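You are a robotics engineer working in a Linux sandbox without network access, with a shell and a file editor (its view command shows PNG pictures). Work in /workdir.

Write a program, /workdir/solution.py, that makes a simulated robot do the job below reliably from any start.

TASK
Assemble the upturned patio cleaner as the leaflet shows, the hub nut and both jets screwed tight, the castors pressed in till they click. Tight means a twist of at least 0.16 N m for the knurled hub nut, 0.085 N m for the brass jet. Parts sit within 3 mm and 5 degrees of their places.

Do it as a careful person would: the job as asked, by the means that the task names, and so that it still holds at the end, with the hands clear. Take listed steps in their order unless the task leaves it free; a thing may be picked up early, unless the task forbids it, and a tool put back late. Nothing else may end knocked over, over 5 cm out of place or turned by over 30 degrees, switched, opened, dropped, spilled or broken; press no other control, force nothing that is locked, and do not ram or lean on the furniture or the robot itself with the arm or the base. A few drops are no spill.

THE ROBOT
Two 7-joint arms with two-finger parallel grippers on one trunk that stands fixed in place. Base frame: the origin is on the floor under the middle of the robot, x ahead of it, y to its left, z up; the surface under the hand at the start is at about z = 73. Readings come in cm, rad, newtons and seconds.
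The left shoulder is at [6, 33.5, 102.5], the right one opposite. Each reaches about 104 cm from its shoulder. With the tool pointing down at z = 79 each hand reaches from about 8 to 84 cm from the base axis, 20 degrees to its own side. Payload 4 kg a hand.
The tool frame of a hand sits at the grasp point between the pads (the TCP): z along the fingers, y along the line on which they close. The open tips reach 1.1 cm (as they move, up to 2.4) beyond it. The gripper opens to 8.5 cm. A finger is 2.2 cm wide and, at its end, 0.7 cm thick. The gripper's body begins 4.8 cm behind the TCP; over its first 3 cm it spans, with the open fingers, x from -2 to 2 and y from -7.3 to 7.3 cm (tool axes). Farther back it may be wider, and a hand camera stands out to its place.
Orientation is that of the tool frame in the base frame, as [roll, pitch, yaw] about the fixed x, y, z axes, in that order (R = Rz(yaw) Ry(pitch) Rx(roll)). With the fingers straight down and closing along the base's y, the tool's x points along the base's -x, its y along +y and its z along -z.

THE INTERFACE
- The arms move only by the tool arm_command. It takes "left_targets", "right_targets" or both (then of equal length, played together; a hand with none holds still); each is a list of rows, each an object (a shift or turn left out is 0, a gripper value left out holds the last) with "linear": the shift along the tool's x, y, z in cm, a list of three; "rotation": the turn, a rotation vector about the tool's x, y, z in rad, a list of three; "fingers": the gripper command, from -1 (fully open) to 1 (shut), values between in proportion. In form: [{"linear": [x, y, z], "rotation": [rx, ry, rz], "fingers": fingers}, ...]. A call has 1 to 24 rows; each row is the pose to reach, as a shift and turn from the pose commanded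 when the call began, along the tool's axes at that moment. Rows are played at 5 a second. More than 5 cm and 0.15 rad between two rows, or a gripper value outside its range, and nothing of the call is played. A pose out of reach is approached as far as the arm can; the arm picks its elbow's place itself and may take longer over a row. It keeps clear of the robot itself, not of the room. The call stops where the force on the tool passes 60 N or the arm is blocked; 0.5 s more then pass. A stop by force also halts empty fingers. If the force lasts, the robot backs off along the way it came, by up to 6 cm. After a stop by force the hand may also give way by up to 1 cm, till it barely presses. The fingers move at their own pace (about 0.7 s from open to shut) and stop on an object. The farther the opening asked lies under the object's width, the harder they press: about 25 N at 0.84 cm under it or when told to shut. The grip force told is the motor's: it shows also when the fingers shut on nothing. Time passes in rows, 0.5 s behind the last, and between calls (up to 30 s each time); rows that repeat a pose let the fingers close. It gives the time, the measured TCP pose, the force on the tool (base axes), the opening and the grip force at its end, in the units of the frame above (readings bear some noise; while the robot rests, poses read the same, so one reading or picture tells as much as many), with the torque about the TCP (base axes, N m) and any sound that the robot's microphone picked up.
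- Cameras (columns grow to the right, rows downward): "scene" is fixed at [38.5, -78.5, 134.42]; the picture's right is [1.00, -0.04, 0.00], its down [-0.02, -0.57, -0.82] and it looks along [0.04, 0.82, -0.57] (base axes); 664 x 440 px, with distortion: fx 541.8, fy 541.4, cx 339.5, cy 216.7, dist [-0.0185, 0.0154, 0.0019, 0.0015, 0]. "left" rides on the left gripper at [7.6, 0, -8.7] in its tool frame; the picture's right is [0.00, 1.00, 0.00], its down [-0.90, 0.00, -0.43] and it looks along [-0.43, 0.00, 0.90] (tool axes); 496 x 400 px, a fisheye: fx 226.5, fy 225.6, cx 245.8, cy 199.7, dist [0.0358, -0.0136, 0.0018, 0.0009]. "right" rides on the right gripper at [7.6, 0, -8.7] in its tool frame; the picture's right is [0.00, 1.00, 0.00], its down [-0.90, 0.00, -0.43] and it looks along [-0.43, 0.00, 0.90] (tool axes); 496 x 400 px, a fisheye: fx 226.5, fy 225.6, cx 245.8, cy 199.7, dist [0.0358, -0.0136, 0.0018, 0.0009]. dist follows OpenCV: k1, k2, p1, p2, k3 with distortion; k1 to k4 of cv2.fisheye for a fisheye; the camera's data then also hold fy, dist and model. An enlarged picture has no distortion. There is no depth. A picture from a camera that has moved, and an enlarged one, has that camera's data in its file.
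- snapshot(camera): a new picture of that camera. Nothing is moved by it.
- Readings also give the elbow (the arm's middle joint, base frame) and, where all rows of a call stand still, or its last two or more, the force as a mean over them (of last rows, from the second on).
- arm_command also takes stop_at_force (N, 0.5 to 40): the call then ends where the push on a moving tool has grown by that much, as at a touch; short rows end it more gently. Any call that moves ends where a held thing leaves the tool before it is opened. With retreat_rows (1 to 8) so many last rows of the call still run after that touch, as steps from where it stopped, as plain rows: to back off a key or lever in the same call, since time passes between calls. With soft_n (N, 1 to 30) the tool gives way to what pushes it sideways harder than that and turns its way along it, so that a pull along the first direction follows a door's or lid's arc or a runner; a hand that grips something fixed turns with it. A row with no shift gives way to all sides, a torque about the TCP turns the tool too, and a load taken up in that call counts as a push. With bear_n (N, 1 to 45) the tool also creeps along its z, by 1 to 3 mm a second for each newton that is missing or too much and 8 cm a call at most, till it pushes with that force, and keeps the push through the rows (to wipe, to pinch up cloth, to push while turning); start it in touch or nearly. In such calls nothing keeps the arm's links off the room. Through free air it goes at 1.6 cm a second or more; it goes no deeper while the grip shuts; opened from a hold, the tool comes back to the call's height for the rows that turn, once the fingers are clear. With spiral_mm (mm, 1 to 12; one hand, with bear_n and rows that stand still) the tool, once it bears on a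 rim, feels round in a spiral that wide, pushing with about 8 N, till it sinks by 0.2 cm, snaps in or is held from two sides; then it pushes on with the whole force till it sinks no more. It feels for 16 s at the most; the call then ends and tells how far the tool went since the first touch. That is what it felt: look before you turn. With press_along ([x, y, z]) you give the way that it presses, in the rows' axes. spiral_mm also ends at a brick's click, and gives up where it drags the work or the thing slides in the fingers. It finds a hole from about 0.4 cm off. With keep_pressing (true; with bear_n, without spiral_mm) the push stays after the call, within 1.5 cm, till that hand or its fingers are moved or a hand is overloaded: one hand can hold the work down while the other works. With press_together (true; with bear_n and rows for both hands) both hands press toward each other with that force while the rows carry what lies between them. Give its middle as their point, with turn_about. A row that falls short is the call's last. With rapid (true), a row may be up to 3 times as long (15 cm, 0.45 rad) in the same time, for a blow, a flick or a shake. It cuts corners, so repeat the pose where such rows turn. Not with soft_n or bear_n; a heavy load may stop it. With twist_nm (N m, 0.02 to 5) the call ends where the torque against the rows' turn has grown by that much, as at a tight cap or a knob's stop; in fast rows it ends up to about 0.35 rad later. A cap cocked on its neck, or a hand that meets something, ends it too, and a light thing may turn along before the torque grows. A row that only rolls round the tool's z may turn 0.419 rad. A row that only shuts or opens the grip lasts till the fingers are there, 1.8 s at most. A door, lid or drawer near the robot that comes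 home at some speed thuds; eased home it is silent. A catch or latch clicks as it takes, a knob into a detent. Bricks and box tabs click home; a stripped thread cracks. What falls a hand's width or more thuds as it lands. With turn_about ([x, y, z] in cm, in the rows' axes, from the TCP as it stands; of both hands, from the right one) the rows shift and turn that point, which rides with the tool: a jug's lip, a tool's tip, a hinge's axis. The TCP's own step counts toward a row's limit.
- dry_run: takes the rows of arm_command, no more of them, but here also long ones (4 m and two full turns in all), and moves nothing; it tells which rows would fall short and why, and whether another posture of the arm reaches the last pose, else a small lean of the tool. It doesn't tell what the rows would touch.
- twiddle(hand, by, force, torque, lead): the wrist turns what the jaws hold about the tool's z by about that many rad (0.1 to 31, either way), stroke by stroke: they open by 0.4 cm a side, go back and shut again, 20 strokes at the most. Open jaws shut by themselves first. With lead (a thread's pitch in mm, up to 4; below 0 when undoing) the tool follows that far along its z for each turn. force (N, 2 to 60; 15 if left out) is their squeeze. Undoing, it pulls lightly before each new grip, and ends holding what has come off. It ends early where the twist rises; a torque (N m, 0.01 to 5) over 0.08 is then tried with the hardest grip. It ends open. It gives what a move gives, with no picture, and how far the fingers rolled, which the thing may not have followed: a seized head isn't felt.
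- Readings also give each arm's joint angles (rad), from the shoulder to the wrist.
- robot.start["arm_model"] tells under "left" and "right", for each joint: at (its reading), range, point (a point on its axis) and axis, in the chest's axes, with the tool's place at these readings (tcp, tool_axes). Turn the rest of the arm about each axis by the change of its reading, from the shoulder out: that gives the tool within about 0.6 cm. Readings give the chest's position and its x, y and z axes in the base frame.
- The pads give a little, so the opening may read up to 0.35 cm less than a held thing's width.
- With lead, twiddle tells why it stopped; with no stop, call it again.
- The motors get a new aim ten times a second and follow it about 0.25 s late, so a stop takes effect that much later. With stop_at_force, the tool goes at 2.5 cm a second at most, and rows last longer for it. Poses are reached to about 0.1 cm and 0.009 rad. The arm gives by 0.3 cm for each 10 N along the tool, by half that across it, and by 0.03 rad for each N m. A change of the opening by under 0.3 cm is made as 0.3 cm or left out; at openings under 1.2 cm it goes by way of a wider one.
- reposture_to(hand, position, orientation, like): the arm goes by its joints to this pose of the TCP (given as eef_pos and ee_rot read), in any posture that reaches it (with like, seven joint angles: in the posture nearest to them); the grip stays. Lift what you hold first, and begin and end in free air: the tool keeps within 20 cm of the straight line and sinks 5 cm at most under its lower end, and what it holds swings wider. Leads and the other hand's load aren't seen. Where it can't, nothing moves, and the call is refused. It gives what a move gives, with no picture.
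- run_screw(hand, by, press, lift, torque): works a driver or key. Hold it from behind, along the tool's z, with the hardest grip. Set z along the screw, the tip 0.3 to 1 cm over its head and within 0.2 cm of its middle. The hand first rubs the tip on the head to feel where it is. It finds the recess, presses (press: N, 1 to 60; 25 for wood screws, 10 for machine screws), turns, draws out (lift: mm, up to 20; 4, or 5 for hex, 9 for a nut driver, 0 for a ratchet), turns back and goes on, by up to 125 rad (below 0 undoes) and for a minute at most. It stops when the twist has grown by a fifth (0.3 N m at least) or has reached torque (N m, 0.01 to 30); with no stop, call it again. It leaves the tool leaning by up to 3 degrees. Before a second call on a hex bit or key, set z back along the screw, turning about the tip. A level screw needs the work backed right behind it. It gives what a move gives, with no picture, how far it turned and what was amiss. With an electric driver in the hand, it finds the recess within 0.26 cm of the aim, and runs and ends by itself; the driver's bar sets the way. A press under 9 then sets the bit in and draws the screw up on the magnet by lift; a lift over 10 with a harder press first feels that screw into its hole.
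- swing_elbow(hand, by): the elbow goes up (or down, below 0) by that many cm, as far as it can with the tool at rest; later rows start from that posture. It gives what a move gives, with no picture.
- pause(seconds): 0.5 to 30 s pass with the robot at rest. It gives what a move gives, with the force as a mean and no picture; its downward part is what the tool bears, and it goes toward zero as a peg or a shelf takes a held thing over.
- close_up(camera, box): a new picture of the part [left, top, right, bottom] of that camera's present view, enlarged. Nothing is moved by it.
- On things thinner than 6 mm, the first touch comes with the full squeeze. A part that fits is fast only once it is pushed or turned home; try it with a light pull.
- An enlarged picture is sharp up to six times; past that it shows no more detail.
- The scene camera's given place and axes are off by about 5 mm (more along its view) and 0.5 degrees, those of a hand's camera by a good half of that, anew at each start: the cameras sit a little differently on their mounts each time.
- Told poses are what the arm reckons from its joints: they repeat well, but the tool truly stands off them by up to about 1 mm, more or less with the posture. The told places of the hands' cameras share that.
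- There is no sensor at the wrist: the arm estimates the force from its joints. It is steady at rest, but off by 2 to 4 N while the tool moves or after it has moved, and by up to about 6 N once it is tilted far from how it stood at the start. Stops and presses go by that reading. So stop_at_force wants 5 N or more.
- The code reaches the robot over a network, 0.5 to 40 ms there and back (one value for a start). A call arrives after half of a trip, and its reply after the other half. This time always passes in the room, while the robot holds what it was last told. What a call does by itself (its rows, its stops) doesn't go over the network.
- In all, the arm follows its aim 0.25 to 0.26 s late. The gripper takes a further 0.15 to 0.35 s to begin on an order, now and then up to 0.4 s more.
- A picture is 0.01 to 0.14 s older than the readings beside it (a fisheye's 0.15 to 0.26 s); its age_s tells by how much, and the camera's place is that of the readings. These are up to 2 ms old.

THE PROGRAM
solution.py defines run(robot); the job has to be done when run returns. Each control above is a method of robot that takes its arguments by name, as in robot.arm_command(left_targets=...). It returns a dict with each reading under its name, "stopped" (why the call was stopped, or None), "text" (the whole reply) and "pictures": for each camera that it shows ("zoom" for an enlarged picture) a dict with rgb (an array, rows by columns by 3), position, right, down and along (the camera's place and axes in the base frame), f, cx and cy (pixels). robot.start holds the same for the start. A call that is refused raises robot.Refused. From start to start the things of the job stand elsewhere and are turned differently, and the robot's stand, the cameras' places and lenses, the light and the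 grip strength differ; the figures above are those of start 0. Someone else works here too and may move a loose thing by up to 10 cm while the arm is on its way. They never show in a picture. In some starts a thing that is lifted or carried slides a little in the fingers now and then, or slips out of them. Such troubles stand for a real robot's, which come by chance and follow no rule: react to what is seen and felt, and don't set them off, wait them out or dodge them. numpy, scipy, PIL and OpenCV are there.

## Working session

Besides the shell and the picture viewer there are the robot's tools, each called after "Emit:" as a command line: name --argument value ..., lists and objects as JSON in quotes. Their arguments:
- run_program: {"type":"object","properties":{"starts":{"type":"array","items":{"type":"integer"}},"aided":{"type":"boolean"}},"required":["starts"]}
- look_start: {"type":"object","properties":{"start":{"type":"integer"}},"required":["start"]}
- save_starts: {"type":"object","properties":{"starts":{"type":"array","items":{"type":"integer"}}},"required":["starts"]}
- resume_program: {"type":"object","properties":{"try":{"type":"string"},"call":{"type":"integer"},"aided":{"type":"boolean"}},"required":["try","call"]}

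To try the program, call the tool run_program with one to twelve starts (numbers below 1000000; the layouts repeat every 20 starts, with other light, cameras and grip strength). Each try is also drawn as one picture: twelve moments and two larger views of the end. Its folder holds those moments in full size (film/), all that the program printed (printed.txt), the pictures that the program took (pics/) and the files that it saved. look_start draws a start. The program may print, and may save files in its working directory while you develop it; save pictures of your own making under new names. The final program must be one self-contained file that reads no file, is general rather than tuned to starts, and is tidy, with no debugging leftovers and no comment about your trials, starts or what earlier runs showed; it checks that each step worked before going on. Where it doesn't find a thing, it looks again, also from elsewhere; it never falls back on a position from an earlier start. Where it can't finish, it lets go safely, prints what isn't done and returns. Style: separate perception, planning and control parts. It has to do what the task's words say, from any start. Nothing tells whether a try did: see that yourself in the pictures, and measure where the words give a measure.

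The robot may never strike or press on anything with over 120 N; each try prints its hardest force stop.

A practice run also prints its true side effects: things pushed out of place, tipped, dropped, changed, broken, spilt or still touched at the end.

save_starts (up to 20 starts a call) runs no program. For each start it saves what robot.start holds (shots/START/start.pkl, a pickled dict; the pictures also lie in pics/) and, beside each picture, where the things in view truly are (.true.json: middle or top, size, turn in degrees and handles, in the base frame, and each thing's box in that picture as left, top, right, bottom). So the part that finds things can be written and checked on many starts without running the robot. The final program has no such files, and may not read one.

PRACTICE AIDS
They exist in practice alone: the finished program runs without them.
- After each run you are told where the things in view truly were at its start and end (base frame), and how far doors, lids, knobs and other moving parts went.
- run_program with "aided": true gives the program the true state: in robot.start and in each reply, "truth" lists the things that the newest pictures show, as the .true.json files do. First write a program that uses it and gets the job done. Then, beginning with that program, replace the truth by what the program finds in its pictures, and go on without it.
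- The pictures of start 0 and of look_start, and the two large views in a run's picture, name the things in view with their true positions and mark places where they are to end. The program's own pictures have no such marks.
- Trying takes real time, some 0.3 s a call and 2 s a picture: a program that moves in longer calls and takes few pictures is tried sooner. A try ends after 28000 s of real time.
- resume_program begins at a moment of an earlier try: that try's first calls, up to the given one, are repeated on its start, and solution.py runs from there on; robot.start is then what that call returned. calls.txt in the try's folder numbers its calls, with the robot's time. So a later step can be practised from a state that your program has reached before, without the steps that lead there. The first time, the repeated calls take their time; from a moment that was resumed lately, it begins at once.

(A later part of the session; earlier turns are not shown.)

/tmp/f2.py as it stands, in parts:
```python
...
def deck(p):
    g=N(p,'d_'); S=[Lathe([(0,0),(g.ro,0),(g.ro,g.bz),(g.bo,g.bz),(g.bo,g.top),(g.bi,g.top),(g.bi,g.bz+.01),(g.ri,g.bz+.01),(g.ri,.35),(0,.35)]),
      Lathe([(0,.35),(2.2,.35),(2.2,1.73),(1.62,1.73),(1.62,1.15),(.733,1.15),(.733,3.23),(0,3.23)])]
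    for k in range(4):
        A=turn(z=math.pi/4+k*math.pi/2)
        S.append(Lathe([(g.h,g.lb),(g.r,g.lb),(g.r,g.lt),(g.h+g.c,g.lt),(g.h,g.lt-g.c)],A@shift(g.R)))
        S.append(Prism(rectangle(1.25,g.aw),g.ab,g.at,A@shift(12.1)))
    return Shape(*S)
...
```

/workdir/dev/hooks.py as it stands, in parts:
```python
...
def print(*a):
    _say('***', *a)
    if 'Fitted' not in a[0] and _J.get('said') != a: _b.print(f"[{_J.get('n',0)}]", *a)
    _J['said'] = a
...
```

View /workdir/runs/057_start214/film.png

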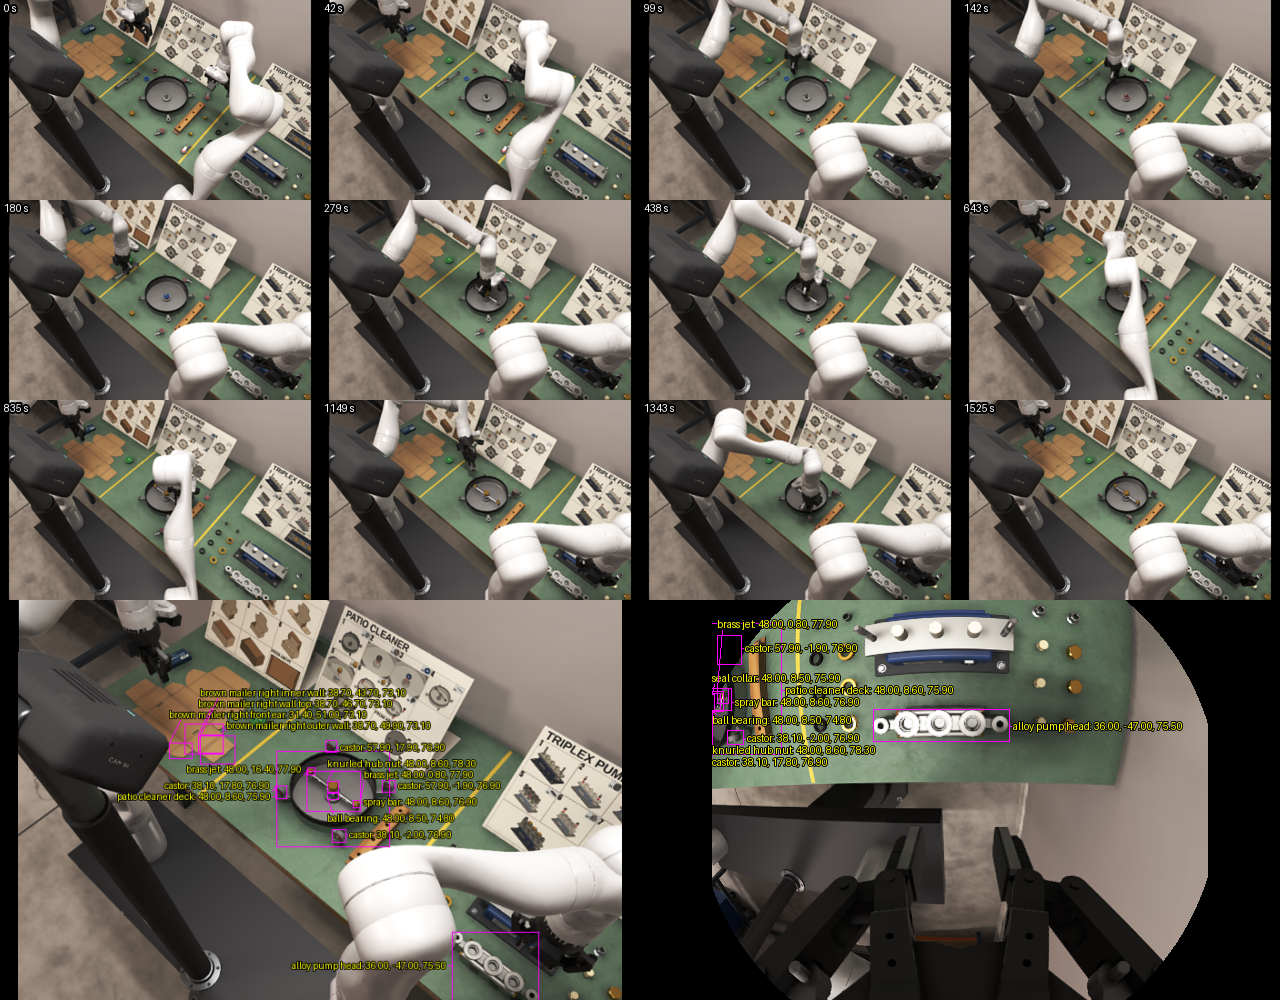

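Emit:
run_program --starts '[215,216,217,218,219,220,221,222,223,224]' --aided false

```text
start 215: the program ran to its end; ended at 1420 s after 787 calls; force stops 0; side effects: none; picture: runs/058_start215/film.png
truly, at the start (base frame, cm): patio cleaner deck middle [47.6, -2.1, 75.9], turned -93.0 degrees; ball bearing middle [54.0, 14.4, 73.6], turned -115.0 degrees; seal collar middle [42.0, 24.8, 73.4], turned 145.0 degrees; spray bar middle [29.1, 16.2, 73.6], turned -100.0 degrees; knurled hub nut middle [62.8, 10.8, 73.7], turned -110.0 degrees; castor middle [42.1, 17.2, 74.0], turned -131.0 degrees; castor middle [29.7, -3.7, 74.0], turned 96.0 degrees; castor middle [30.6, -24.5, 74.0], turned 2.0 degrees; castor middle [52.6, -26.7, 74.0], turned -98.0 degrees; brass jet middle [64.1, -18.1, 73.8], turned -3.0 degrees; brass jet middle [63.7, -1.2, 73.8], turned -146.0 degrees; grease tin middle [53.5, 32.3, 73.8], turned -75.0 degrees; cup seal middle [49.8, -33.8, 73.4], turned -90.0 degrees; hollow dowel middle [56.5, -34.0, 73.6], turned -90.0 degrees; cup seal middle [42.9, -34.1, 73.4], turned -90.0 degrees; brown mailer right inner wall middle [38.7, 33.7, 73.1], turned to -0.0 degrees (shut 90.0, open 0.0)
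truly, at the end (base frame, cm): patio cleaner deck middle [50.2, -2.8, 75.9], turned -91.0 degrees; ball bearing middle [50.2, -2.8, 74.8], turned -48.0 degrees; seal collar middle [50.2, -2.8, 75.9], turned 123.0 degrees; spray bar middle [50.2, -2.8, 76.9], turned -91.0 degrees; knurled hub nut middle [50.2, -2.8, 78.3], turned -107.0 degrees; castor middle [59.9, -13.5, 76.9], turned -91.0 degrees; castor middle [40.1, -13.1, 76.9], turned -91.0 degrees; castor middle [40.5, 6.7, 76.9], turned -94.0 degrees; castor middle [60.3, 6.3, 76.9], turned -91.0 degrees; brass jet middle [50.3, 5.0, 77.9], turned -167.0 degrees; brass jet middle [50.0, -10.6, 77.9], turned 17.0 degrees; alloy pump head middle [36.0, -57.0, 75.5], turned -90.0 degrees; brown mailer front wall middle [31.3, 51.5, 73.1], turned to 0.0 degrees (shut 90.0, open 0.0); brown mailer middle [38.7, 51.5, 73.1], turned -90.0 degrees; brown mailer right front ear middle [31.4, 41.0, 73.1], turned to -0.0 degrees (shut 90.0, open 0.0); seal retainer middle [36.5, -40.2, 73.5], turned -90.0 degrees
truly, parts that move: brown mailer right inner wall turns from 90 (shut) to 0 (open) degrees: -0 at the start, -0 to -0 on the way, -0 at the end; brown mailer right wall top turns from 90 (shut) to 0 (open) degrees: -0 at the start, -0 to -0 on the way, -0 at the end; brown mailer right outer wall turns from 90 (shut) to 0 (open) degrees: -0 at the start, -0 to -0 on the way, -0 at the end; brown mailer right front ear turns from 90 (shut) to 0 (open) degrees: -0 at the start, -0 to -0 on the way, -0 at the end; brown mailer right lid wing turns from 90 (shut) to 0 (open) degrees: 0 at the start, 0 to 0 on the way, 0 at the end; brown mailer right back ear turns from 90 (shut) to 0 (open) degrees: 0 at the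 start, 0 to 0 on the way, 0 at the end; brown mailer front wall turns from 90 (shut) to 0 (open) degrees: 0 at the start, 0 to 0 on the way, 0 at the end; brown mailer left front ear turns from 90 (shut) to 0 (open) degrees: -0 at the start, -0 to -0 on the way, -0 at the end
Setback: the deck isn't where it was seen
Fitted: ball bearing
Fitted: blue collar
Fitted: spray bar
Fitted: hub nut
Fitted: brass jet
Fitted: brass jet
Fitted: castor
Fitted: castor
Fitted: castor
Fitted: castor
The patio cleaner is assembled.

start 216: the program ran to its end; ended at 1573 s after 830 calls; force stops 0; side effects: none; picture: runs/058_start216/film.png
truly, at the start (base frame, cm): patio cleaner deck middle [53.0, 3.5, 75.9], turned -90.0 degrees; ball bearing middle [59.6, 19.0, 73.6], turned 82.0 degrees; seal collar middle [34.1, -2.4, 73.4], turned -94.0 degrees; spray bar middle [35.7, 21.7, 73.6], turned 101.0 degrees; knurled hub nut middle [60.4, 24.1, 73.7], turned -22.0 degrees; castor middle [64.8, -12.4, 74.0], turned -26.0 degrees; castor middle [55.9, -21.5, 74.0], turned -31.0 degrees; castor middle [45.9, -20.1, 74.0], turned -26.0 degrees; castor middle [68.0, 13.9, 74.0], turned -122.0 degrees; brass jet middle [38.1, -19.2, 73.8], turned -134.0 degrees; brass jet middle [67.3, -3.4, 73.8], turned 116.0 degrees; grease tin middle [58.5, 37.3, 73.8], turned -75.0 degrees; cup seal middle [41.8, -28.6, 73.4], turned -90.0 degrees; cup seal middle [47.9, -29.1, 73.4], turned -90.0 degrees; brown mailer right inner wall middle [43.7, 38.7, 73.1], turned to -0.0 degrees (shut 90.0, open 0.0); cup seal middle [54.8, -28.8, 73.4], turned -90.0 degrees
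truly, at the end (base frame, cm): patio cleaner deck middle [52.8, 3.2, 75.9], turned -88.0 degrees; ball bearing middle [52.9, 3.2, 74.8], turned 67.0 degrees; seal collar middle [52.9, 3.2, 75.9], turned -63.0 degrees; spray bar middle [52.9, 3.2, 76.9], turned 92.0 degrees; knurled hub nut middle [52.8, 3.2, 78.3], turned -30.0 degrees; castor middle [42.6, 12.1, 76.9], turned -89.0 degrees; castor middle [62.4, 12.8, 76.9], turned -87.0 degrees; castor middle [63.1, -7.0, 76.9], turned -88.0 degrees; castor middle [43.3, -7.7, 76.9], turned -87.0 degrees; brass jet middle [53.1, -4.6, 77.9], turned 1.0 degrees; brass jet middle [52.6, 11.0, 77.9], turned 106.0 degrees; alloy pump head middle [41.0, -52.0, 75.5], turned -90.0 degrees; brown mailer right front ear middle [36.4, 46.0, 73.1], turned to -0.0 degrees (shut 90.0, open 0.0); brown mailer front wall middle [36.3, 56.5, 73.1], turned to 0.0 degrees (shut 90.0, open 0.0); brown mailer right outer wall middle [43.7, 44.9, 73.1], turned to -0.0 degrees (shut 90.0, open 0.0); brown mailer middle [43.7, 56.5, 73.1], turned -90.0 degrees
truly, parts that move: brown mailer right inner wall turns from 90 (shut) to 0 (open) degrees: -0 at the start, -0 to -0 on the way, -0 at the end; brown mailer right wall top turns from 90 (shut) to 0 (open) degrees: -0 at the start, -0 to -0 on the way, -0 at the end; brown mailer right outer wall turns from 90 (shut) to 0 (open) degrees: -0 at the start, -0 to -0 on the way, -0 at the end; brown mailer right front ear turns from 90 (shut) to 0 (open) degrees: -0 at the start, -0 to -0 on the way, -0 at the end; brown mailer right back ear turns from 90 (shut) to 0 (open) degrees: 0 at the start, 0 to 0 on the way, 0 at the end; brown mailer front wall turns from 90 (shut) to 0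 (open) degrees: 0 at the start, 0 to 0 on the way, 0 at the end; brown mailer right lid wing turns from 90 (shut) to 0 (open) degrees: 0 at the start, 0 to 0 on the way, 0 at the end
Fitted: ball bearing
Fitted: blue collar
Fitted: spray bar
Fitted: hub nut
Fitted: brass jet
Setback: the brass jet left the fingers
Setback: the brass jet lies otherwise than planned for
Fitted: brass jet
Fitted: castor
Fitted: castor
Fitted: castor
Setback: the castor lies otherwise than planned for
Setback: the right hand fell short
Fitted: castor
The patio cleaner is assembled.

start 217: the program ran to its end; ended at 1362 s after 720 calls; force stops 0; side effects: none; picture: runs/058_start217/film.png
truly, at the start (base frame, cm): patio cleaner deck middle [45.7, -2.7, 75.9], turned 17.0 degrees; ball bearing middle [46.5, 21.3, 73.6], turned -34.0 degrees; seal collar middle [54.4, 17.2, 73.4], turned 75.0 degrees; spray bar middle [32.5, 25.8, 73.6], turned -1.0 degrees; knurled hub nut middle [35.8, 17.9, 73.7], turned 77.0 degrees; castor middle [59.4, -27.4, 74.0], turned -94.0 degrees; castor middle [27.0, -4.1, 74.0], turned -20.0 degrees; castor middle [24.9, 11.6, 74.0], turned -87.0 degrees; castor middle [40.6, -26.6, 74.0], turned 22.0 degrees; brass jet middle [30.4, -26.3, 73.8], turned 116.0 degrees; brass jet middle [26.2, -15.8, 73.8], turned -28.0 degrees; hollow dowel middle [51.5, -34.0, 73.6], turned -90.0 degrees; cup seal middle [44.8, -33.8, 73.4], turned -90.0 degrees; leaflet middle [73.3, 6.2, 86.3], turned -92.0 degrees; cup seal middle [37.9, -34.1, 73.4], turned -90.0 degrees; hollow dowel middle [51.5, -40.5, 73.6], turned -90.0 degrees
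truly, at the end (base frame, cm): patio cleaner deck middle [45.4, -2.6, 75.9], turned 19.0 degrees; ball bearing middle [45.4, -2.5, 74.8], turned -37.0 degrees; seal collar middle [45.4, -2.6, 75.9], turned 71.0 degrees; spray bar middle [45.3, -2.6, 76.9], turned 19.0 degrees; knurled hub nut middle [45.4, -2.6, 78.3], turned 65.0 degrees; castor middle [50.9, 9.9, 76.9], turned -161.0 degrees; castor middle [38.8, -15.4, 76.9], turned -160.0 degrees; castor middle [32.2, 3.3, 76.9], turned -160.0 degrees; castor middle [57.4, -8.8, 76.9], turned -161.0 degrees; brass jet middle [38.0, -5.1, 77.9], turned -102.0 degrees; brass jet middle [52.7, 0.0, 77.9], turned 109.0 degrees; alloy pump head middle [31.0, -57.0, 75.5], turned -90.0 degrees; brown mailer middle [33.7, 51.5, 73.1], turned -90.0 degrees; brown mailer front wall middle [26.3, 51.5, 73.1], turned to 0.0 degrees (shut 90.0, open 0.0); seal retainer middle [31.5, -40.2, 73.5], turned -90.0 degrees; brown mailer back wall middle [41.1, 51.5, 73.1], turned to -0.0 degrees (shut 90.0, open 0.0)
truly, parts that move: brown mailer right inner wall turns from 90 (shut) to 0 (open) degrees: -0 at the start, -0 to -0 on the way, -0 at the end; brown mailer right wall top turns from 90 (shut) to 0 (open) degrees: -0 at the start, -0 to -0 on the way, -0 at the end; brown mailer right front ear turns from 90 (shut) to 0 (open) degrees: -0 at the start, -0 to -0 on the way, -0 at the end; brown mailer right outer wall turns from 90 (shut) to 0 (open) degrees: -0 at the start, -0 to -0 on the way, -0 at the end; brown mailer right lid wing turns from 90 (shut) to 0 (open) degrees: 0 at the start, 0 to 0 on the way, 0 at the end; brown mailer right back ear turns from 90 (shut) to 0 (open) degrees: 0 at the start,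 0 to 0 on the way, 0 at the end; brown mailer front wall turns from 90 (shut) to 0 (open) degrees: 0 at the start, 0 to 0 on the way, 0 at the end; brown mailer back wall turns from 90 (shut) to 0 (open) degrees: -0 at the start, -0 to -0 on the way, -0 at the end
Fitted: ball bearing
Fitted: blue collar
Fitted: spray bar
Fitted: hub nut
Fitted: brass jet
Fitted: brass jet
Fitted: castor
Fitted: castor
Fitted: castor
Fitted: castor
The patio cleaner is assembled.

start 218: the program ran to its end; ended at 1374 s after 702 calls; force stops 0; side effects: none; picture: runs/058_start218/film.png
truly, at the start (base frame, cm): patio cleaner deck middle [56.6, 6.0, 75.9], turned -94.0 degrees; ball bearing middle [36.7, 10.8, 73.6], turned -19.0 degrees; seal collar middle [61.4, 22.5, 73.4], turned 98.0 degrees; spray bar middle [38.4, 24.2, 73.6], turned -107.0 degrees; knurled hub nut middle [55.2, 23.6, 73.7], turned 37.0 degrees; castor middle [61.2, -22.6, 74.0], turned -67.0 degrees; castor middle [65.2, -12.2, 74.0], turned 82.0 degrees; castor middle [34.9, 1.1, 74.0], turned -170.0 degrees; castor middle [36.6, -8.3, 74.0], turned 141.0 degrees; brass jet middle [53.1, -22.9, 73.8], turned 35.0 degrees; brass jet middle [43.9, -20.5, 73.8], turned -56.0 degrees; cup seal middle [47.9, -29.1, 73.4], turned -90.0 degrees; cup seal middle [54.8, -28.8, 73.4], turned -90.0 degrees; cup seal middle [41.8, -28.6, 73.4], turned -90.0 degrees; brown mailer right inner wall middle [43.7, 38.7, 73.1], turned to -0.0 degrees (shut 90.0, open 0.0); grease tin middle [58.5, 37.3, 73.8], turned -75.0 degrees
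truly, at the end (base frame, cm): patio cleaner deck middle [56.5, 6.0, 75.9], turned -93.0 degrees; ball bearing middle [56.5, 6.0, 74.8], turned -40.0 degrees; seal collar middle [56.5, 6.0, 75.9], turned 88.0 degrees; spray bar middle [56.5, 6.0, 76.9], turned -92.0 degrees; knurled hub nut middle [56.5, 6.0, 78.3], turned 24.0 degrees; castor middle [65.9, -5.0, 76.9], turned -92.0 degrees; castor middle [66.8, 14.8, 76.9], turned -93.0 degrees; castor middle [47.0, 15.7, 76.9], turned -92.0 degrees; castor middle [46.1, -4.1, 76.9], turned -93.0 degrees; brass jet middle [56.8, 13.8, 77.9], turned 177.0 degrees; brass jet middle [56.2, -1.8, 77.9], turned -2.0 degrees; alloy pump head middle [41.0, -52.0, 75.5], turned -90.0 degrees; brown mailer right front ear middle [36.4, 46.0, 73.1], turned to -0.0 degrees (shut 90.0, open 0.0); brown mailer front wall middle [36.3, 56.5, 73.1], turned to 0.0 degrees (shut 90.0, open 0.0); brown mailer right outer wall middle [43.7, 44.9, 73.1], turned to -0.0 degrees (shut 90.0, open 0.0); brown mailer middle [43.7, 56.5, 73.1], turned -90.0 degrees
truly, parts that move: brown mailer right inner wall turns from 90 (shut) to 0 (open) degrees: -0 at the start, -0 to -0 on the way, -0 at the end; brown mailer right wall top turns from 90 (shut) to 0 (open) degrees: -0 at the start, -0 to -0 on the way, -0 at the end; brown mailer right front ear turns from 90 (shut) to 0 (open) degrees: -0 at the start, -0 to -0 on the way, -0 at the end; brown mailer right outer wall turns from 90 (shut) to 0 (open) degrees: -0 at the start, -0 to -0 on the way, -0 at the end; brown mailer right back ear turns from 90 (shut) to 0 (open) degrees: 0 at the start, 0 to 0 on the way, 0 at the end; brown mailer front wall turns from 90 (shut) to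 0 (open) degrees: 0 at the start, 0 to 0 on the way, 0 at the end; brown mailer right lid wing turns from 90 (shut) to 0 (open) degrees: 0 at the start, 0 to 0 on the way, 0 at the end
Fitted: ball bearing
Fitted: blue collar
Fitted: spray bar
Fitted: hub nut
Fitted: brass jet
Fitted: brass jet
Fitted: castor
Fitted: castor
Fitted: castor
Fitted: castor
The patio cleaner is assembled.

start 219: the program ran to its end; ended at 1558 s after 844 calls; force stops 0; side effects: none; picture: runs/058_start219/film.png
truly, at the start (base frame, cm): patio cleaner deck middle [43.0, -1.5, 75.9], turned -90.0 degrees; ball bearing middle [53.8, 14.1, 73.6], turned -119.0 degrees; seal collar middle [23.9, -0.1, 73.4], turned 172.0 degrees; spray bar middle [29.7, 19.7, 73.6], turned 54.0 degrees; knurled hub nut middle [47.8, 21.6, 73.7], turned 106.0 degrees; castor middle [33.1, -25.0, 74.0], turned 153.0 degrees; castor middle [25.1, -10.5, 74.0], turned -114.0 degrees; castor middle [43.8, -27.4, 74.0], turned 153.0 degrees; castor middle [58.7, -13.0, 74.0], turned -113.0 degrees; brass jet middle [23.7, -21.9, 73.8], turned 130.0 degrees; brass jet middle [26.6, 8.6, 73.8], turned 158.0 degrees; hollow dowel middle [51.5, -34.0, 73.6], turned -90.0 degrees; cup seal middle [44.8, -33.8, 73.4], turned -90.0 degrees; cup seal middle [37.9, -34.1, 73.4], turned -90.0 degrees; hollow dowel middle [51.5, -40.5, 73.6], turned -90.0 degrees; seal retainer middle [44.7, -40.4, 73.5], turned -90.0 degrees
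truly, at the end (base frame, cm): patio cleaner deck middle [43.0, -1.5, 75.9], turned -90.0 degrees; ball bearing middle [43.1, -1.6, 74.8], turned -112.0 degrees; seal collar middle [43.0, -1.5, 75.9], turned 148.0 degrees; spray bar middle [43.0, -1.5, 76.9], turned 90.0 degrees; knurled hub nut middle [43.0, -1.5, 78.3], turned 106.0 degrees; castor middle [52.9, 7.8, 76.9], turned -90.0 degrees; castor middle [33.1, 7.8, 76.9], turned -90.0 degrees; castor middle [33.1, -12.0, 76.9], turned -91.0 degrees; castor middle [52.9, -12.0, 76.9], turned -90.0 degrees; brass jet middle [43.0, 6.3, 77.9], turned 180.0 degrees; brass jet middle [43.0, -9.3, 77.9], turned 1.0 degrees; alloy pump head middle [31.0, -57.0, 75.5], turned -90.0 degrees; brown mailer middle [33.7, 51.5, 73.1], turned -90.0 degrees; brown mailer front wall middle [26.3, 51.5, 73.1], turned to 0.0 degrees (shut 90.0, open 0.0); seal retainer middle [31.5, -40.2, 73.5], turned -90.0 degrees; brown mailer back wall middle [41.1, 51.5, 73.1], turned to -0.0 degrees (shut 90.0, open 0.0)
truly, parts that move: brown mailer right inner wall turns from 90 (shut) to 0 (open) degrees: -0 at the start, -0 to -0 on the way, -0 at the end; brown mailer right wall top turns from 90 (shut) to 0 (open) degrees: -0 at the start, -0 to -0 on the way, -0 at the end; brown mailer right front ear turns from 90 (shut) to 0 (open) degrees: -0 at the start, -0 to -0 on the way, -0 at the end; brown mailer right outer wall turns from 90 (shut) to 0 (open) degrees: -0 at the start, -0 to -0 on the way, -0 at the end; brown mailer right lid wing turns from 90 (shut) to 0 (open) degrees: 0 at the start, 0 to 0 on the way, 0 at the end; brown mailer right back ear turns from 90 (shut) to 0 (open) degrees: 0 at the start, 0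 to 0 on the way, 0 at the end; brown mailer front wall turns from 90 (shut) to 0 (open) degrees: 0 at the start, 0 to 0 on the way, 0 at the end; brown mailer back wall turns from 90 (shut) to 0 (open) degrees: -0 at the start, -0 to -0 on the way, -0 at the end
Fitted: ball bearing
Fitted: blue collar
Fitted: spray bar
Fitted: hub nut
Fitted: brass jet
Fitted: brass jet
Fitted: castor
Fitted: castor
Fitted: castor
Setback: the castor can't be fitted as it is held
Setback: the castor can't be fitted as it is held
Setback: the castor lies otherwise than planned for
Fitted: castor
The patio cleaner is assembled.

start 220: the program ran to its end; ended at 1680 s after 936 calls; force stops 0; side effects: none; picture: runs/058_start220/film.png
truly, at the start (base frame, cm): patio cleaner deck middle [41.2, 3.1, 75.9], turned 98.0 degrees; ball bearing middle [60.4, 9.0, 73.6], turned 40.0 degrees; seal collar middle [34.2, 20.8, 73.4], turned 63.0 degrees; spray bar middle [47.0, 21.3, 73.6], turned -2.0 degrees; knurled hub nut middle [38.1, 27.3, 73.7], turned -142.0 degrees; castor middle [30.7, -19.6, 74.0], turned -117.0 degrees; castor middle [62.2, -30.5, 74.0], turned 167.0 degrees; castor middle [59.3, -17.4, 74.1], turned 159.0 degrees; castor middle [42.2, -26.0, 74.0], turned 144.0 degrees; brass jet middle [60.4, -10.6, 73.8], turned 171.0 degrees; brass jet middle [60.0, -2.6, 73.8], turned 112.0 degrees; cup seal middle [49.8, -33.8, 73.4], turned -90.0 degrees; hollow dowel middle [56.5, -34.0, 73.6], turned -90.0 degrees; cup seal middle [42.9, -34.1, 73.4], turned -90.0 degrees; grease tin middle [53.5, 32.3, 73.8], turned -75.0 degrees; cup seal middle [36.8, -33.6, 73.4], turned -90.0 degrees
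truly, at the end (base frame, cm): patio cleaner deck middle [41.0, 2.9, 75.9], turned 99.0 degrees; ball bearing middle [41.0, 2.9, 74.8], turned 56.0 degrees; seal collar middle [41.0, 2.9, 75.9], turned 48.0 degrees; spray bar middle [41.0, 2.9, 76.9], turned -80.0 degrees; knurled hub nut middle [41.0, 2.9, 78.3], turned -149.0 degrees; castor middle [29.7, 10.5, 76.9], turned -81.0 degrees; castor middle [49.3, 13.7, 76.9], turned -80.0 degrees; castor middle [32.9, -9.0, 76.9], turned -80.0 degrees; castor middle [52.4, -5.9, 76.9], turned -81.0 degrees; brass jet middle [42.3, -4.8, 77.9], turned -35.0 degrees; brass jet middle [39.7, 10.6, 77.9], turned 66.0 degrees; alloy pump head middle [36.0, -57.0, 75.5], turned -90.0 degrees; brown mailer front wall middle [31.3, 51.5, 73.1], turned to 0.0 degrees (shut 90.0, open 0.0); brown mailer middle [38.7, 51.5, 73.1], turned -90.0 degrees; brown mailer right front ear middle [31.4, 41.0, 73.1], turned to -0.0 degrees (shut 90.0, open 0.0); seal retainer middle [36.5, -40.2, 73.5], turned -90.0 degrees
truly, parts that move: brown mailer right inner wall turns from 90 (shut) to 0 (open) degrees: -0 at the start, -0 to -0 on the way, -0 at the end; brown mailer right wall top turns from 90 (shut) to 0 (open) degrees: -0 at the start, -0 to -0 on the way, -0 at the end; brown mailer right outer wall turns from 90 (shut) to 0 (open) degrees: -0 at the start, -0 to -0 on the way, -0 at the end; brown mailer right front ear turns from 90 (shut) to 0 (open) degrees: -0 at the start, -0 to -0 on the way, -0 at the end; brown mailer right lid wing turns from 90 (shut) to 0 (open) degrees: 0 at the start, 0 to 0 on the way, 0 at the end; brown mailer right back ear turns from 90 (shut) to 0 (open) degrees: 0 at the start, 0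 to 0 on the way, 0 at the end; brown mailer front wall turns from 90 (shut) to 0 (open) degrees: 0 at the start, 0 to 0 on the way, 0 at the end; brown mailer left front ear turns from 90 (shut) to 0 (open) degrees: -0 at the start, -0 to -0 on the way, -0 at the end
Fitted: ball bearing
Fitted: blue collar
Fitted: spray bar
Fitted: hub nut
Fitted: brass jet
Setback: the brass jet left the fingers
Setback: the brass jet isn't where it was seen
Fitted: brass jet
Fitted: castor
Fitted: castor
Fitted: castor
Fitted: castor
The patio cleaner is assembled.

start 221: the program ran to its end; ended at 1756 s after 1022 calls; force stops 0; side effects: none; picture: runs/058_start221/film.png
truly, at the start (base frame, cm): patio cleaner deck middle [48.0, 8.5, 75.9], turned -90.0 degrees; ball bearing middle [51.6, 25.3, 73.6], turned -64.0 degrees; seal collar middle [45.7, 41.0, 73.4], turned -101.0 degrees; spray bar middle [49.2, 31.8, 73.6], turned 2.0 degrees; knurled hub nut middle [37.6, 26.0, 73.7], turned -135.0 degrees; castor middle [36.1, -10.2, 74.3], turned -11.0 degrees; castor middle [33.3, -17.3, 74.0], turned -159.0 degrees; castor middle [30.8, -1.6, 74.0], turned -105.0 degrees; castor middle [59.1, -9.2, 74.2], turned 154.0 degrees; brass jet middle [32.1, 10.5, 73.8], turned 63.0 degrees; brass jet middle [50.2, -19.1, 73.8], turned -130.0 degrees; grease tin middle [53.5, 42.3, 73.8], turned -75.0 degrees; brown mailer right inner wall middle [38.7, 43.7, 73.1], turned to -0.0 degrees (shut 90.0, open 0.0); brown mailer right lid wing middle [53.4, 51.8, 73.1], turned to 0.0 degrees (shut 90.0, open 0.0); brown mailer right wall top middle [38.7, 46.7, 73.1], turned to -0.0 degrees (shut 90.0, open 0.0); brown mailer right back ear middle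 [46.0, 51.0, 73.1], turned to 0.0 degrees (shut 90.0, open 0.0)
truly, at the end (base frame, cm): patio cleaner deck middle [48.0, 8.2, 75.9], turned -90.0 degrees; ball bearing middle [48.0, 8.2, 74.8], turned -69.0 degrees; seal collar middle [48.0, 8.2, 75.9], turned -129.0 degrees; spray bar middle [48.0, 8.2, 76.9], turned -90.0 degrees; knurled hub nut middle [48.0, 8.2, 78.3], turned -138.0 degrees; castor middle [38.2, -2.3, 76.9], turned -90.0 degrees; castor middle [58.0, -2.2, 76.9], turned -89.0 degrees; castor middle [57.9, 17.5, 76.9], turned -89.0 degrees; castor middle [38.1, 17.5, 76.9], turned -90.0 degrees; brass jet middle [48.0, 16.0, 77.9], turned -6.0 degrees; brass jet middle [48.1, 0.4, 77.9], turned -1.0 degrees; alloy pump head middle [36.0, -47.0, 75.5], turned -90.0 degrees; brown mailer right front ear middle [31.4, 51.0, 73.1], turned to -0.0 degrees (shut 90.0, open 0.0); brown mailer right outer wall middle [38.7, 49.8, 73.1], turned to -0.0 degrees (shut 90.0, open 0.0); brown mailer right wall top middle [38.7, 46.7, 73.1], turned to -0.0 degrees (shut 90.0, open 0.0); brown mailer right inner wall middle [38.7, 43.7, 73.1], turned to -0.0 degrees (shut 90.0, open 0.0)
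truly, parts that move: brown mailer right inner wall turns from 90 (shut) to 0 (open) degrees: -0 at the start, -0 to -0 on the way, -0 at the end; brown mailer right lid wing turns from 90 (shut) to 0 (open) degrees: 0 at the start, 0 to 0 on the way, 0 at the end; brown mailer right wall top turns from 90 (shut) to 0 (open) degrees: -0 at the start, -0 to -0 on the way, -0 at the end; brown mailer right back ear turns from 90 (shut) to 0 (open) degrees: 0 at the start, 0 to 0 on the way, 0 at the end; brown mailer right outer wall turns from 90 (shut) to 0 (open) degrees: -0 at the start, -0 to -0 on the way, -0 at the end; brown mailer right front ear turns from 90 (shut) to 0 (open) degrees: -0 at the start, -0 to -0 on the way, -0 at the end; brown mailer front wall turns from 90 (shut) to 0 (open) degrees: 0 at the start, 0 to 0 on the way, 0 at the end
Setback: the ball bearing left the fingers
Fitted: ball bearing
Fitted: blue collar
Fitted: spray bar
Fitted: hub nut
Fitted: brass jet
Setback: the brass jet left the fingers
Fitted: brass jet
Fitted: castor
Fitted: castor
Fitted: castor
Setback: the castor left the fingers
Fitted: castor
The patio cleaner is assembled.

start 222: the program ran to its end; ended at 1417 s after 719 calls; force stops 0; side effects: none; picture: runs/058_start222/film.png
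truly, at the start (base frame, cm): patio cleaner deck middle [49.4, 0.4, 75.9], turned -86.0 degrees; ball bearing middle [46.6, 16.3, 73.6], turned -97.0 degrees; seal collar middle [36.6, 25.7, 73.4], turned -150.0 degrees; spray bar middle [55.4, 21.9, 73.6], turned 1.0 degrees; knurled hub nut middle [30.8, 12.8, 73.7], turned -49.0 degrees; castor middle [30.5, 4.8, 74.0], turned 128.0 degrees; castor middle [30.9, -2.5, 74.0], turned -45.0 degrees; castor middle [29.5, -10.9, 74.0], turned 126.0 degrees; castor middle [41.6, -26.0, 74.0], turned -146.0 degrees; brass jet middle [33.3, -27.2, 73.8], turned 42.0 degrees; brass jet middle [63.2, -16.3, 73.8], turned -128.0 degrees; grease tin middle [53.5, 32.3, 73.8], turned -75.0 degrees; cup seal middle [49.8, -33.8, 73.4], turned -90.0 degrees; hollow dowel middle [56.5, -34.0, 73.6], turned -90.0 degrees; cup seal middle [42.9, -34.1, 73.4], turned -90.0 degrees; brown mailer right inner wall middle [38.7, 33.7, 73.1], turned to -0.0 degrees (shut 90.0, open 0.0)
truly, at the end (base frame, cm): patio cleaner deck middle [49.2, 0.7, 75.9], turned -85.0 degrees; ball bearing middle [49.2, 0.7, 74.8], turned -109.0 degrees; seal collar middle [49.2, 0.7, 75.9], turned -171.0 degrees; spray bar middle [49.1, 0.7, 76.9], turned -85.0 degrees; knurled hub nut middle [49.2, 0.7, 78.3], turned -159.0 degrees; castor middle [38.5, 9.2, 76.9], turned -85.0 degrees; castor middle [40.1, -10.6, 76.9], turned -85.0 degrees; castor middle [59.9, -9.0, 76.9], turned -85.0 degrees; castor middle [58.3, 10.8, 76.9], turned -85.0 degrees; brass jet middle [48.5, 8.5, 77.9], turned 171.0 degrees; brass jet middle [49.7, -7.1, 77.9], turned -175.0 degrees; alloy pump head middle [36.0, -57.0, 75.5], turned -90.0 degrees; brown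 mailer front wall middle [31.3, 51.5, 73.1], turned to 0.0 degrees (shut 90.0, open 0.0); brown mailer middle [38.7, 51.5, 73.1], turned -90.0 degrees; brown mailer right front ear middle [31.4, 41.0, 73.1], turned to -0.0 degrees (shut 90.0, open 0.0); seal retainer middle [36.5, -40.2, 73.5], turned -90.0 degrees
truly, parts that move: brown mailer right inner wall turns from 90 (shut) to 0 (open) degrees: -0 at the start, -0 to -0 on the way, -0 at the end; brown mailer right wall top turns from 90 (shut) to 0 (open) degrees: -0 at the start, -0 to -0 on the way, -0 at the end; brown mailer right outer wall turns from 90 (shut) to 0 (open) degrees: -0 at the start, -0 to -0 on the way, -0 at the end; brown mailer right front ear turns from 90 (shut) to 0 (open) degrees: -0 at the start, -0 to -0 on the way, -0 at the end; brown mailer right lid wing turns from 90 (shut) to 0 (open) degrees: 0 at the start, 0 to 0 on the way, 0 at the end; brown mailer right back ear turns from 90 (shut) to 0 (open) degrees: 0 at the start, 0 to 0 on the way, 0 at the end; brown mailer front wall turns from 90 (shut) to 0 (open) degrees: 0 at the start, 0 to 0 on the way, 0 at the end; brown mailer left front ear turns from 90 (shut) to 0 (open) degrees: -0 at the start, -0 to -0 on the way, -0 at the end
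Fitted: ball bearing
Fitted: blue collar
Fitted: spray bar
Fitted: hub nut
Fitted: brass jet
Fitted: brass jet
Fitted: castor
Fitted: castor
Fitted: castor
Fitted: castor
The patio cleaner is assembled.

start 223: the program ran to its end; ended at 1475 s after 758 calls; force stops 0; side effects: none; picture: runs/058_start223/film.png
truly, at the start (base frame, cm): patio cleaner deck middle [55.9, 4.6, 75.9], turned -88.0 degrees; ball bearing middle [62.7, 26.3, 73.6], turned 109.0 degrees; seal collar middle [33.3, -3.6, 73.4], turned -65.0 degrees; spray bar middle [50.2, 26.6, 73.6], turned -175.0 degrees; knurled hub nut middle [37.0, 2.1, 73.7], turned -65.0 degrees; castor middle [64.4, -19.0, 74.0], turned 71.0 degrees; castor middle [40.4, 18.2, 74.0], turned 178.0 degrees; castor middle [54.6, -19.9, 74.0], turned 85.0 degrees; castor middle [39.3, -15.8, 74.0], turned -20.0 degrees; brass jet middle [46.4, -19.3, 73.8], turned 112.0 degrees; brass jet middle [67.3, -9.9, 73.8], turned 140.0 degrees; grease tin middle [58.5, 37.3, 73.8], turned -75.0 degrees; brown mailer right inner wall middle [43.7, 38.7, 73.1], turned to -0.0 degrees (shut 90.0, open 0.0); cup seal middle [41.8, -28.6, 73.4], turned -90.0 degrees; cup seal middle [47.9, -29.1, 73.4], turned -90.0 degrees; brown mailer right wall top middle [43.7, 41.7, 73.1], turned to -0.0 degrees (shut 90.0, open 0.0)
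truly, at the end (base frame, cm): patio cleaner deck middle [55.6, 4.0, 75.9], turned -88.0 degrees; ball bearing middle [55.6, 4.0, 74.8], turned 91.0 degrees; seal collar middle [55.6, 3.9, 75.9], turned -33.0 degrees; spray bar middle [55.6, 4.0, 76.9], turned 91.0 degrees; knurled hub nut middle [55.6, 4.0, 78.3], turned -48.0 degrees; castor middle [45.5, 13.0, 76.9], turned -88.0 degrees; castor middle [65.3, 13.5, 76.9], turned -88.0 degrees; castor middle [65.8, -6.3, 76.9], turned -88.0 degrees; castor middle [46.0, -6.8, 76.9], turned -90.0 degrees; brass jet middle [55.4, 11.8, 77.9], turned -147.0 degrees; brass jet middle [55.8, -3.8, 77.9], turned -30.0 degrees; alloy pump head middle [41.0, -52.0, 75.5], turned -90.0 degrees; brown mailer right front ear middle [36.4, 46.0, 73.1], turned to -0.0 degrees (shut 90.0, open 0.0); brown mailer front wall middle [36.3, 56.5, 73.1], turned to 0.0 degrees (shut 90.0, open 0.0); brown mailer right outer wall middle [43.7, 44.8, 73.1], turned to -0.0 degrees (shut 90.0, open 0.0); brown mailer middle [43.7, 56.5, 73.1], turned -90.0 degrees
truly, parts that move: brown mailer right inner wall turns from 90 (shut) to 0 (open) degrees: -0 at the start, -0 to -0 on the way, -0 at the end; brown mailer right wall top turns from 90 (shut) to 0 (open) degrees: -0 at the start, -0 to -0 on the way, -0 at the end; brown mailer right outer wall turns from 90 (shut) to 0 (open) degrees: -0 at the start, -0 to -0 on the way, -0 at the end; brown mailer right front ear turns from 90 (shut) to 0 (open) degrees: -0 at the start, -0 to -0 on the way, -0 at the end; brown mailer right back ear turns from 90 (shut) to 0 (open) degrees: 0 at the start, 0 to 0 on the way, 0 at the end; brown mailer front wall turns from 90 (shut) to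 0 (open) degrees: 0 at the start, 0 to 0 on the way, 0 at the end; brown mailer right lid wing turns from 90 (shut) to 0 (open) degrees: 0 at the start, 0 to 0 on the way, 0 at the end
Fitted: ball bearing
Fitted: blue collar
Fitted: spray bar
Fitted: hub nut
Fitted: brass jet
Fitted: brass jet
Fitted: castor
Fitted: castor
Fitted: castor
Fitted: castor
The patio cleaner is assembled.

start 224: the program ran to its end; ended at 1776 s after 1007 calls; force stops 0; side effects: none; picture: runs/058_start224/film.png
truly, at the start (base frame, cm): patio cleaner deck middle [43.7, 8.4, 75.9], turned -90.0 degrees; ball bearing middle [35.4, 34.2, 73.6], turned -16.0 degrees; seal collar middle [40.5, 28.5, 73.4], turned 24.0 degrees; spray bar middle [27.9, 28.7, 73.6], turned -97.0 degrees; knurled hub nut middle [54.9, 34.0, 73.7], turned 27.0 degrees; castor middle [28.7, -8.4, 74.0], turned 135.0 degrees; castor middle [23.5, 5.6, 74.0], turned 126.0 degrees; castor middle [25.1, 14.1, 74.0], turned -141.0 degrees; castor middle [51.4, -6.5, 76.2], turned -67.0 degrees; brass jet middle [24.7, -1.8, 73.8], turned -9.0 degrees; brass jet middle [58.6, 5.1, 73.8], turned 33.0 degrees; grease tin middle [48.5, 42.3, 73.8], turned -75.0 degrees; brown mailer right lid wing middle [48.4, 51.8, 73.1], turned to 0.0 degrees (shut 90.0, open 0.0); brown mailer right back ear middle [41.0, 51.0, 73.1], turned to 0.0 degrees (shut 90.0, open 0.0); brown mailer right inner wall middle [33.7, 43.7, 73.1], turned to -0.0 degrees (shut 90.0, open 0.0); brown mailer right wall top middle [33.7, 46.7, 73.1], turned to -0.0 degrees (shut 90.0, open 0.0)
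truly, at the end (base frame, cm): patio cleaner deck middle [43.5, 8.3, 75.9], turned -89.0 degrees; ball bearing middle [43.5, 8.3, 74.8], turned -17.0 degrees; seal collar middle [43.5, 8.3, 75.9], turned 10.0 degrees; spray bar middle [43.4, 8.2, 76.9], turned -89.0 degrees; knurled hub nut middle [43.5, 8.3, 78.3], turned -3.0 degrees; castor middle [33.5, 17.4, 76.9], turned -90.0 degrees; castor middle [53.5, -2.1, 76.9], turned -90.0 degrees; castor middle [33.7, -2.4, 76.9], turned -88.0 degrees; castor middle [53.2, 17.7, 76.9], turned -90.0 degrees; brass jet middle [43.6, 0.4, 77.9], turned -14.0 degrees; brass jet middle [43.3, 16.0, 77.9], turned -165.0 degrees; alloy pump head middle [31.0, -47.0, 75.5], turned -90.0 degrees; brown mailer right outer wall middle [33.7, 49.8, 73.1], turned to -0.0 degrees (shut 90.0, open 0.0); brown mailer right wall top middle [33.7, 46.7, 73.1], turned to -0.0 degrees (shut 90.0, open 0.0); brown mailer right front ear middle [26.4, 51.0, 73.1], turned to -0.0 degrees (shut 90.0, open 0.0); brown mailer right inner wall middle [33.7, 43.7, 73.1], turned to -0.0 degrees (shut 90.0, open 0.0)
truly, parts that move: brown mailer right lid wing turns from 90 (shut) to 0 (open) degrees: 0 at the start, 0 to 0 on the way, 0 at the end; brown mailer right back ear turns from 90 (shut) to 0 (open) degrees: 0 at the start, 0 to 0 on the way, 0 at the end; brown mailer right inner wall turns from 90 (shut) to 0 (open) degrees: -0 at the start, -0 to -0 on the way, -0 at the end; brown mailer right wall top turns from 90 (shut) to 0 (open) degrees: -0 at the start, -0 to -0 on the way, -0 at the end; brown mailer right outer wall turns from 90 (shut) to 0 (open) degrees: -0 at the start, -0 to -0 on the way, -0 at the end; brown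 mailer right front ear turns from 90 (shut) to 0 (open) degrees: -0 at the start, -0 to -0 on the way, -0 at the end
Fitted: ball bearing
Fitted: blue collar
Fitted: spray bar
Fitted: hub nut
Setback: the fingers missed the brass jet
Setback: the fingers missed the brass jet
Setback: the fingers missed the brass jet
Fitted: brass jet
Fitted: brass jet
Fitted: castor
Fitted: castor
Fitted: castor
Fitted: castor
The patio cleaner is assembled.
```

```bash
cd /workdir && cat > /tmp/check058.py <<'EOF'
import numpy as np
# deck(x,y,turn); hub parts (x,y,z); bar turn; castors (x,y,z,turn); jets (x,y,z)
D={
215:((50.2,-2.8,-91),[(50.2,-2.8,74.8),(50.2,-2.8,75.9),(50.2,-2.8,76.9),(50.2,-2.8,78.3)],-91,[(59.9,-13.5,76.9,-91),(40.1,-13.1,76.9,-91),(40.5,6.7,76.9,-94),(60.3,6.3,76.9,-91)],[(50.3,5.0,77.9),(50.0,-10.6,77.9)]),
216:((52.8,3.2,-88),[(52.9,3.2,74.8),(52.9,3.2,75.9),(52.9,3.2,76.9),(52.8,3.2,78.3)],92,[(42.6,12.1,76.9,-89),(62.4,12.8,76.9,-87),(63.1,-7.0,76.9,-88),(43.3,-7.7,76.9,-87)],[(53.1,-4.6,77.9),(52.6,11.0,77.9)]),
217:((45.4,-2.6,19),[(45.4,-2.5,74.8),(45.4,-2.6,75.9),(45.3,-2.6,76.9),(45.4,-2.6,78.3)],19,[(50.9,9.9,76.9,-161),(38.8,-15.4,76.9,-160),(32.2,3.3,76.9,-160),(57.4,-8.8,76.9,-161)],[(38.0,-5.1,77.9),(52.7,0.0,77.9)]),
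218:((56.5,6.0,-93),[(56.5,6.0,74.8),(56.5,6.0,75.9),(56.5,6.0,76.9),(56.5,6.0,78.3)],-92,[(65.9,-5.0,76.9,-92),(66.8,14.8,76.9,-93),(47.0,15.7,76.9,-92),(46.1,-4.1,76.9,-93)],[(56.8,13.8,77.9),(56.2,-1.8,77.9)]),
219:((43.0,-1.5,-90),[(43.1,-1.6,74.8),(43.0,-1.5,75.9),(43.0,-1.5,76.9),(43.0,-1.5,78.3)],90,[(52.9,7.8,76.9,-90),(33.1,7.8,76.9,-90),(33.1,-12.0,76.9,-91),(52.9,-12.0,76.9,-90)],[(43.0,6.3,77.9),(43.0,-9.3,77.9)]),
220:((41.0,2.9,99),[(41.0,2.9,74.8),(41.0,2.9,75.9),(41.0,2.9,76.9),(41.0,2.9,78.3)],-80,[(29.7,10.5,76.9,-81),(49.3,13.7,76.9,-80),(32.9,-9.0,76.9,-80),(52.4,-5.9,76.9,-81)],[(42.3,-4.8,77.9),(39.7,10.6,77.9)]),
221:((48.0,8.2,-90),[(48.0,8.2,74.8),(48.0,8.2,75.9),(48.0,8.2,76.9),(48.0,8.2,78.3)],-90,[(38.2,-2.3,76.9,-90),(58.0,-2.2,76.9,-89),(57.9,17.5,76.9,-89),(38.1,17.5,76.9,-90)],[(48.0,16.0,77.9),(48.1,0.4,77.9)]),
222:((49.2,0.7,-85),[(49.2,0.7,74.8),(49.2,0.7,75.9),(49.1,0.7,76.9),(49.2,0.7,78.3)],-85,[(38.5,9.2,76.9,-85),(40.1,-10.6,76.9,-85),(59.9,-9.0,76.9,-85),(58.3,10.8,76.9,-85)],[(48.5,8.5,77.9),(49.7,-7.1,77.9)]),
223:((55.6,4.0,-88),[(55.6,4.0,74.8),(55.6,3.9,75.9),(55.6,4.0,76.9),(55.6,4.0,78.3)],91,[(45.5,13.0,76.9,-88),(65.3,13.5,76.9,-88),(65.8,-6.3,76.9,-88),(46.0,-6.8,76.9,-90)],[(55.4,11.8,77.9),(55.8,-3.8,77.9)]),
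224:((43.5,8.3,-89),[(43.5,8.3,74.8),(43.5,8.3,75.9),(43.4,8.2,76.9),(43.5,8.3,78.3)],-89,[(33.5,17.4,76.9,-90),(53.5,-2.1,76.9,-90),(33.7,-2.4,76.9,-88),(53.2,17.7,76.9,-90)],[(43.6,0.4,77.9),(43.3,16.0,77.9)]),
}
w=lambda a:abs((a+90)%180-90)
for s,(d,hub,bar,cas,jets) in D.items():
    c=np.array(d[:2]);t=np.radians(d[2]);R=np.array([[np.cos(t),np.sin(t)],[-np.sin(t),np.cos(t)]])
    eh=max(np.linalg.norm([*(np.array(p[:2])-c),p[2]-z]) for p,z in zip(hub,(74.8,75.9,76.9,78.3)))
    ej=max(np.linalg.norm([*(np.abs(R@(np.array(p[:2])-c))-[7.8,0]),p[2]-77.9]) for p in jets)
    ec=0
    for p in cas:
        a=np.radians(p[3]);stem=np.array(p[:2])-0.6*np.array([np.cos(a),np.sin(a)])
        ec=max(ec,np.linalg.norm([*(np.abs(R@(stem-c))-9.9),p[2]-76.9]))
    print(s,f"hub {eh*10:.1f} mm  jets {ej*10:.1f} mm  castors {ec*10:.1f} mm  bar {w(bar-d[2])} deg  castors {max(w(p[3]-d[2]) for p in cas)} deg")
EOF
python3 /tmp/check058.py; md5sum solution.py runs/058_start215/solution.py; echo; head -60 runs/058_start215/calls.txt | cut -c1-150; echo; grep -c "left the fingers" runs/057_start*/printed.txt runs/058_start*/printed.txt
```

```text
215 hub 0.0 mm  jets 0.6 mm  castors 0.7 mm  bar 0 deg  castors 3 deg
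216 hub 1.0 mm  jets 0.7 mm  castors 0.7 mm  bar 0 deg  castors 1 deg
217 hub 1.0 mm  jets 1.0 mm  castors 1.3 mm  bar 0 deg  castors 1 deg
218 hub 0.0 mm  jets 1.1 mm  castors 1.5 mm  bar 1 deg  castors 1 deg
219 hub 1.4 mm  jets 0.0 mm  castors 0.1 mm  bar 0 deg  castors 1 deg
220 hub 0.0 mm  jets 0.8 mm  castors 0.8 mm  bar 1 deg  castors 1 deg
221 hub 0.0 mm  jets 1.0 mm  castors 1.3 mm  bar 0 deg  castors 1 deg
222 hub 1.0 mm  jets 1.8 mm  castors 1.5 mm  bar 0 deg  castors 0 deg
223 hub 1.0 mm  jets 0.7 mm  castors 1.9 mm  bar 1 deg  castors 2 deg
224 hub 1.4 mm  jets 1.2 mm  castors 1.0 mm  bar 0 deg  castors 1 deg
fe78b7de29caa432e5d377304278e225  solution.py
fe78b7de29caa432e5d377304278e225  runs/058_start215/solution.py

1 3.4 s reposture_to
2 6.9 s reposture_to
3 11.5 s reposture_to
4 16.2 s reposture_to
5 17.2 s pause
6 17.2 s close_up
7 17.2 s close_up
8 17.4 s close_up
9 17.4 s close_up
10 17.4 s close_up
11 17.5 s close_up
12 17.5 s close_up
13 19.9 s reposture_to
14 20.9 s pause
15 20.9 s close_up
16 20.9 s close_up
17 20.9 s close_up
18 20.9 s close_up
19 21.0 s close_up
20 22.9 s reposture_to
21 23.9 s pause
22 23.9 s close_up
23 24.0 s close_up
24 24.0 s close_up
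25 24.0 s close_up
26 24.0 s close_up
27 26.3 s reposture_to
28 27.3 s pause
29 27.4 s close_up
30 27.4 s close_up
31 27.4 s close_up
32 27.4 s close_up
33 27.4 s close_up
34 30.2 s reposture_to
35 33.0 s reposture_to
36 35.6 s reposture_to
37 36.7 s pause
38 36.7 s close_up
39 36.7 s close_up
40 36.9 s close_up
41 36.9 s close_up
42 36.9 s close_up
43 37.0 s close_up
44 37.0 s close_up
45 39.4 s reposture_to
46 40.4 s pause
47 40.4 s close_up
48 40.4 s close_up
49 40.4 s close_up
50 40.4 s close_up
51 40.5 s close_up
52 42.3 s reposture_to
53 43.3 s pause
54 43.3 s close_up
55 43.3 s close_up
56 43.4 s close_up
57 43.4 s close_up
58 43.4 s close_up
59 45.7 s reposture_to
60 46.7 s pause

runs/057_start205/printed.txt:3
runs/057_start206/printed.txt:1
runs/057_start207/printed.txt:0
runs/057_start208/printed.txt:0
runs/057_start209/printed.txt:2
runs/057_start210/printed.txt:0
runs/057_start211/printed.txt:0
runs/057_start212/printed.txt:1
runs/057_start213/printed.txt:2
runs/057_start214/printed.txt:1
runs/058_start215/printed.txt:0
runs/058_start216/printed.txt:1
runs/058_start217/printed.txt:0
runs/058_start218/printed.txt:0
runs/058_start219/printed.txt:0
runs/058_start220/printed.txt:1
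runs/058_start221/printed.txt:3
runs/058_start222/printed.txt:0
runs/058_start223/printed.txt:0
runs/058_start224/printed.txt:0
```

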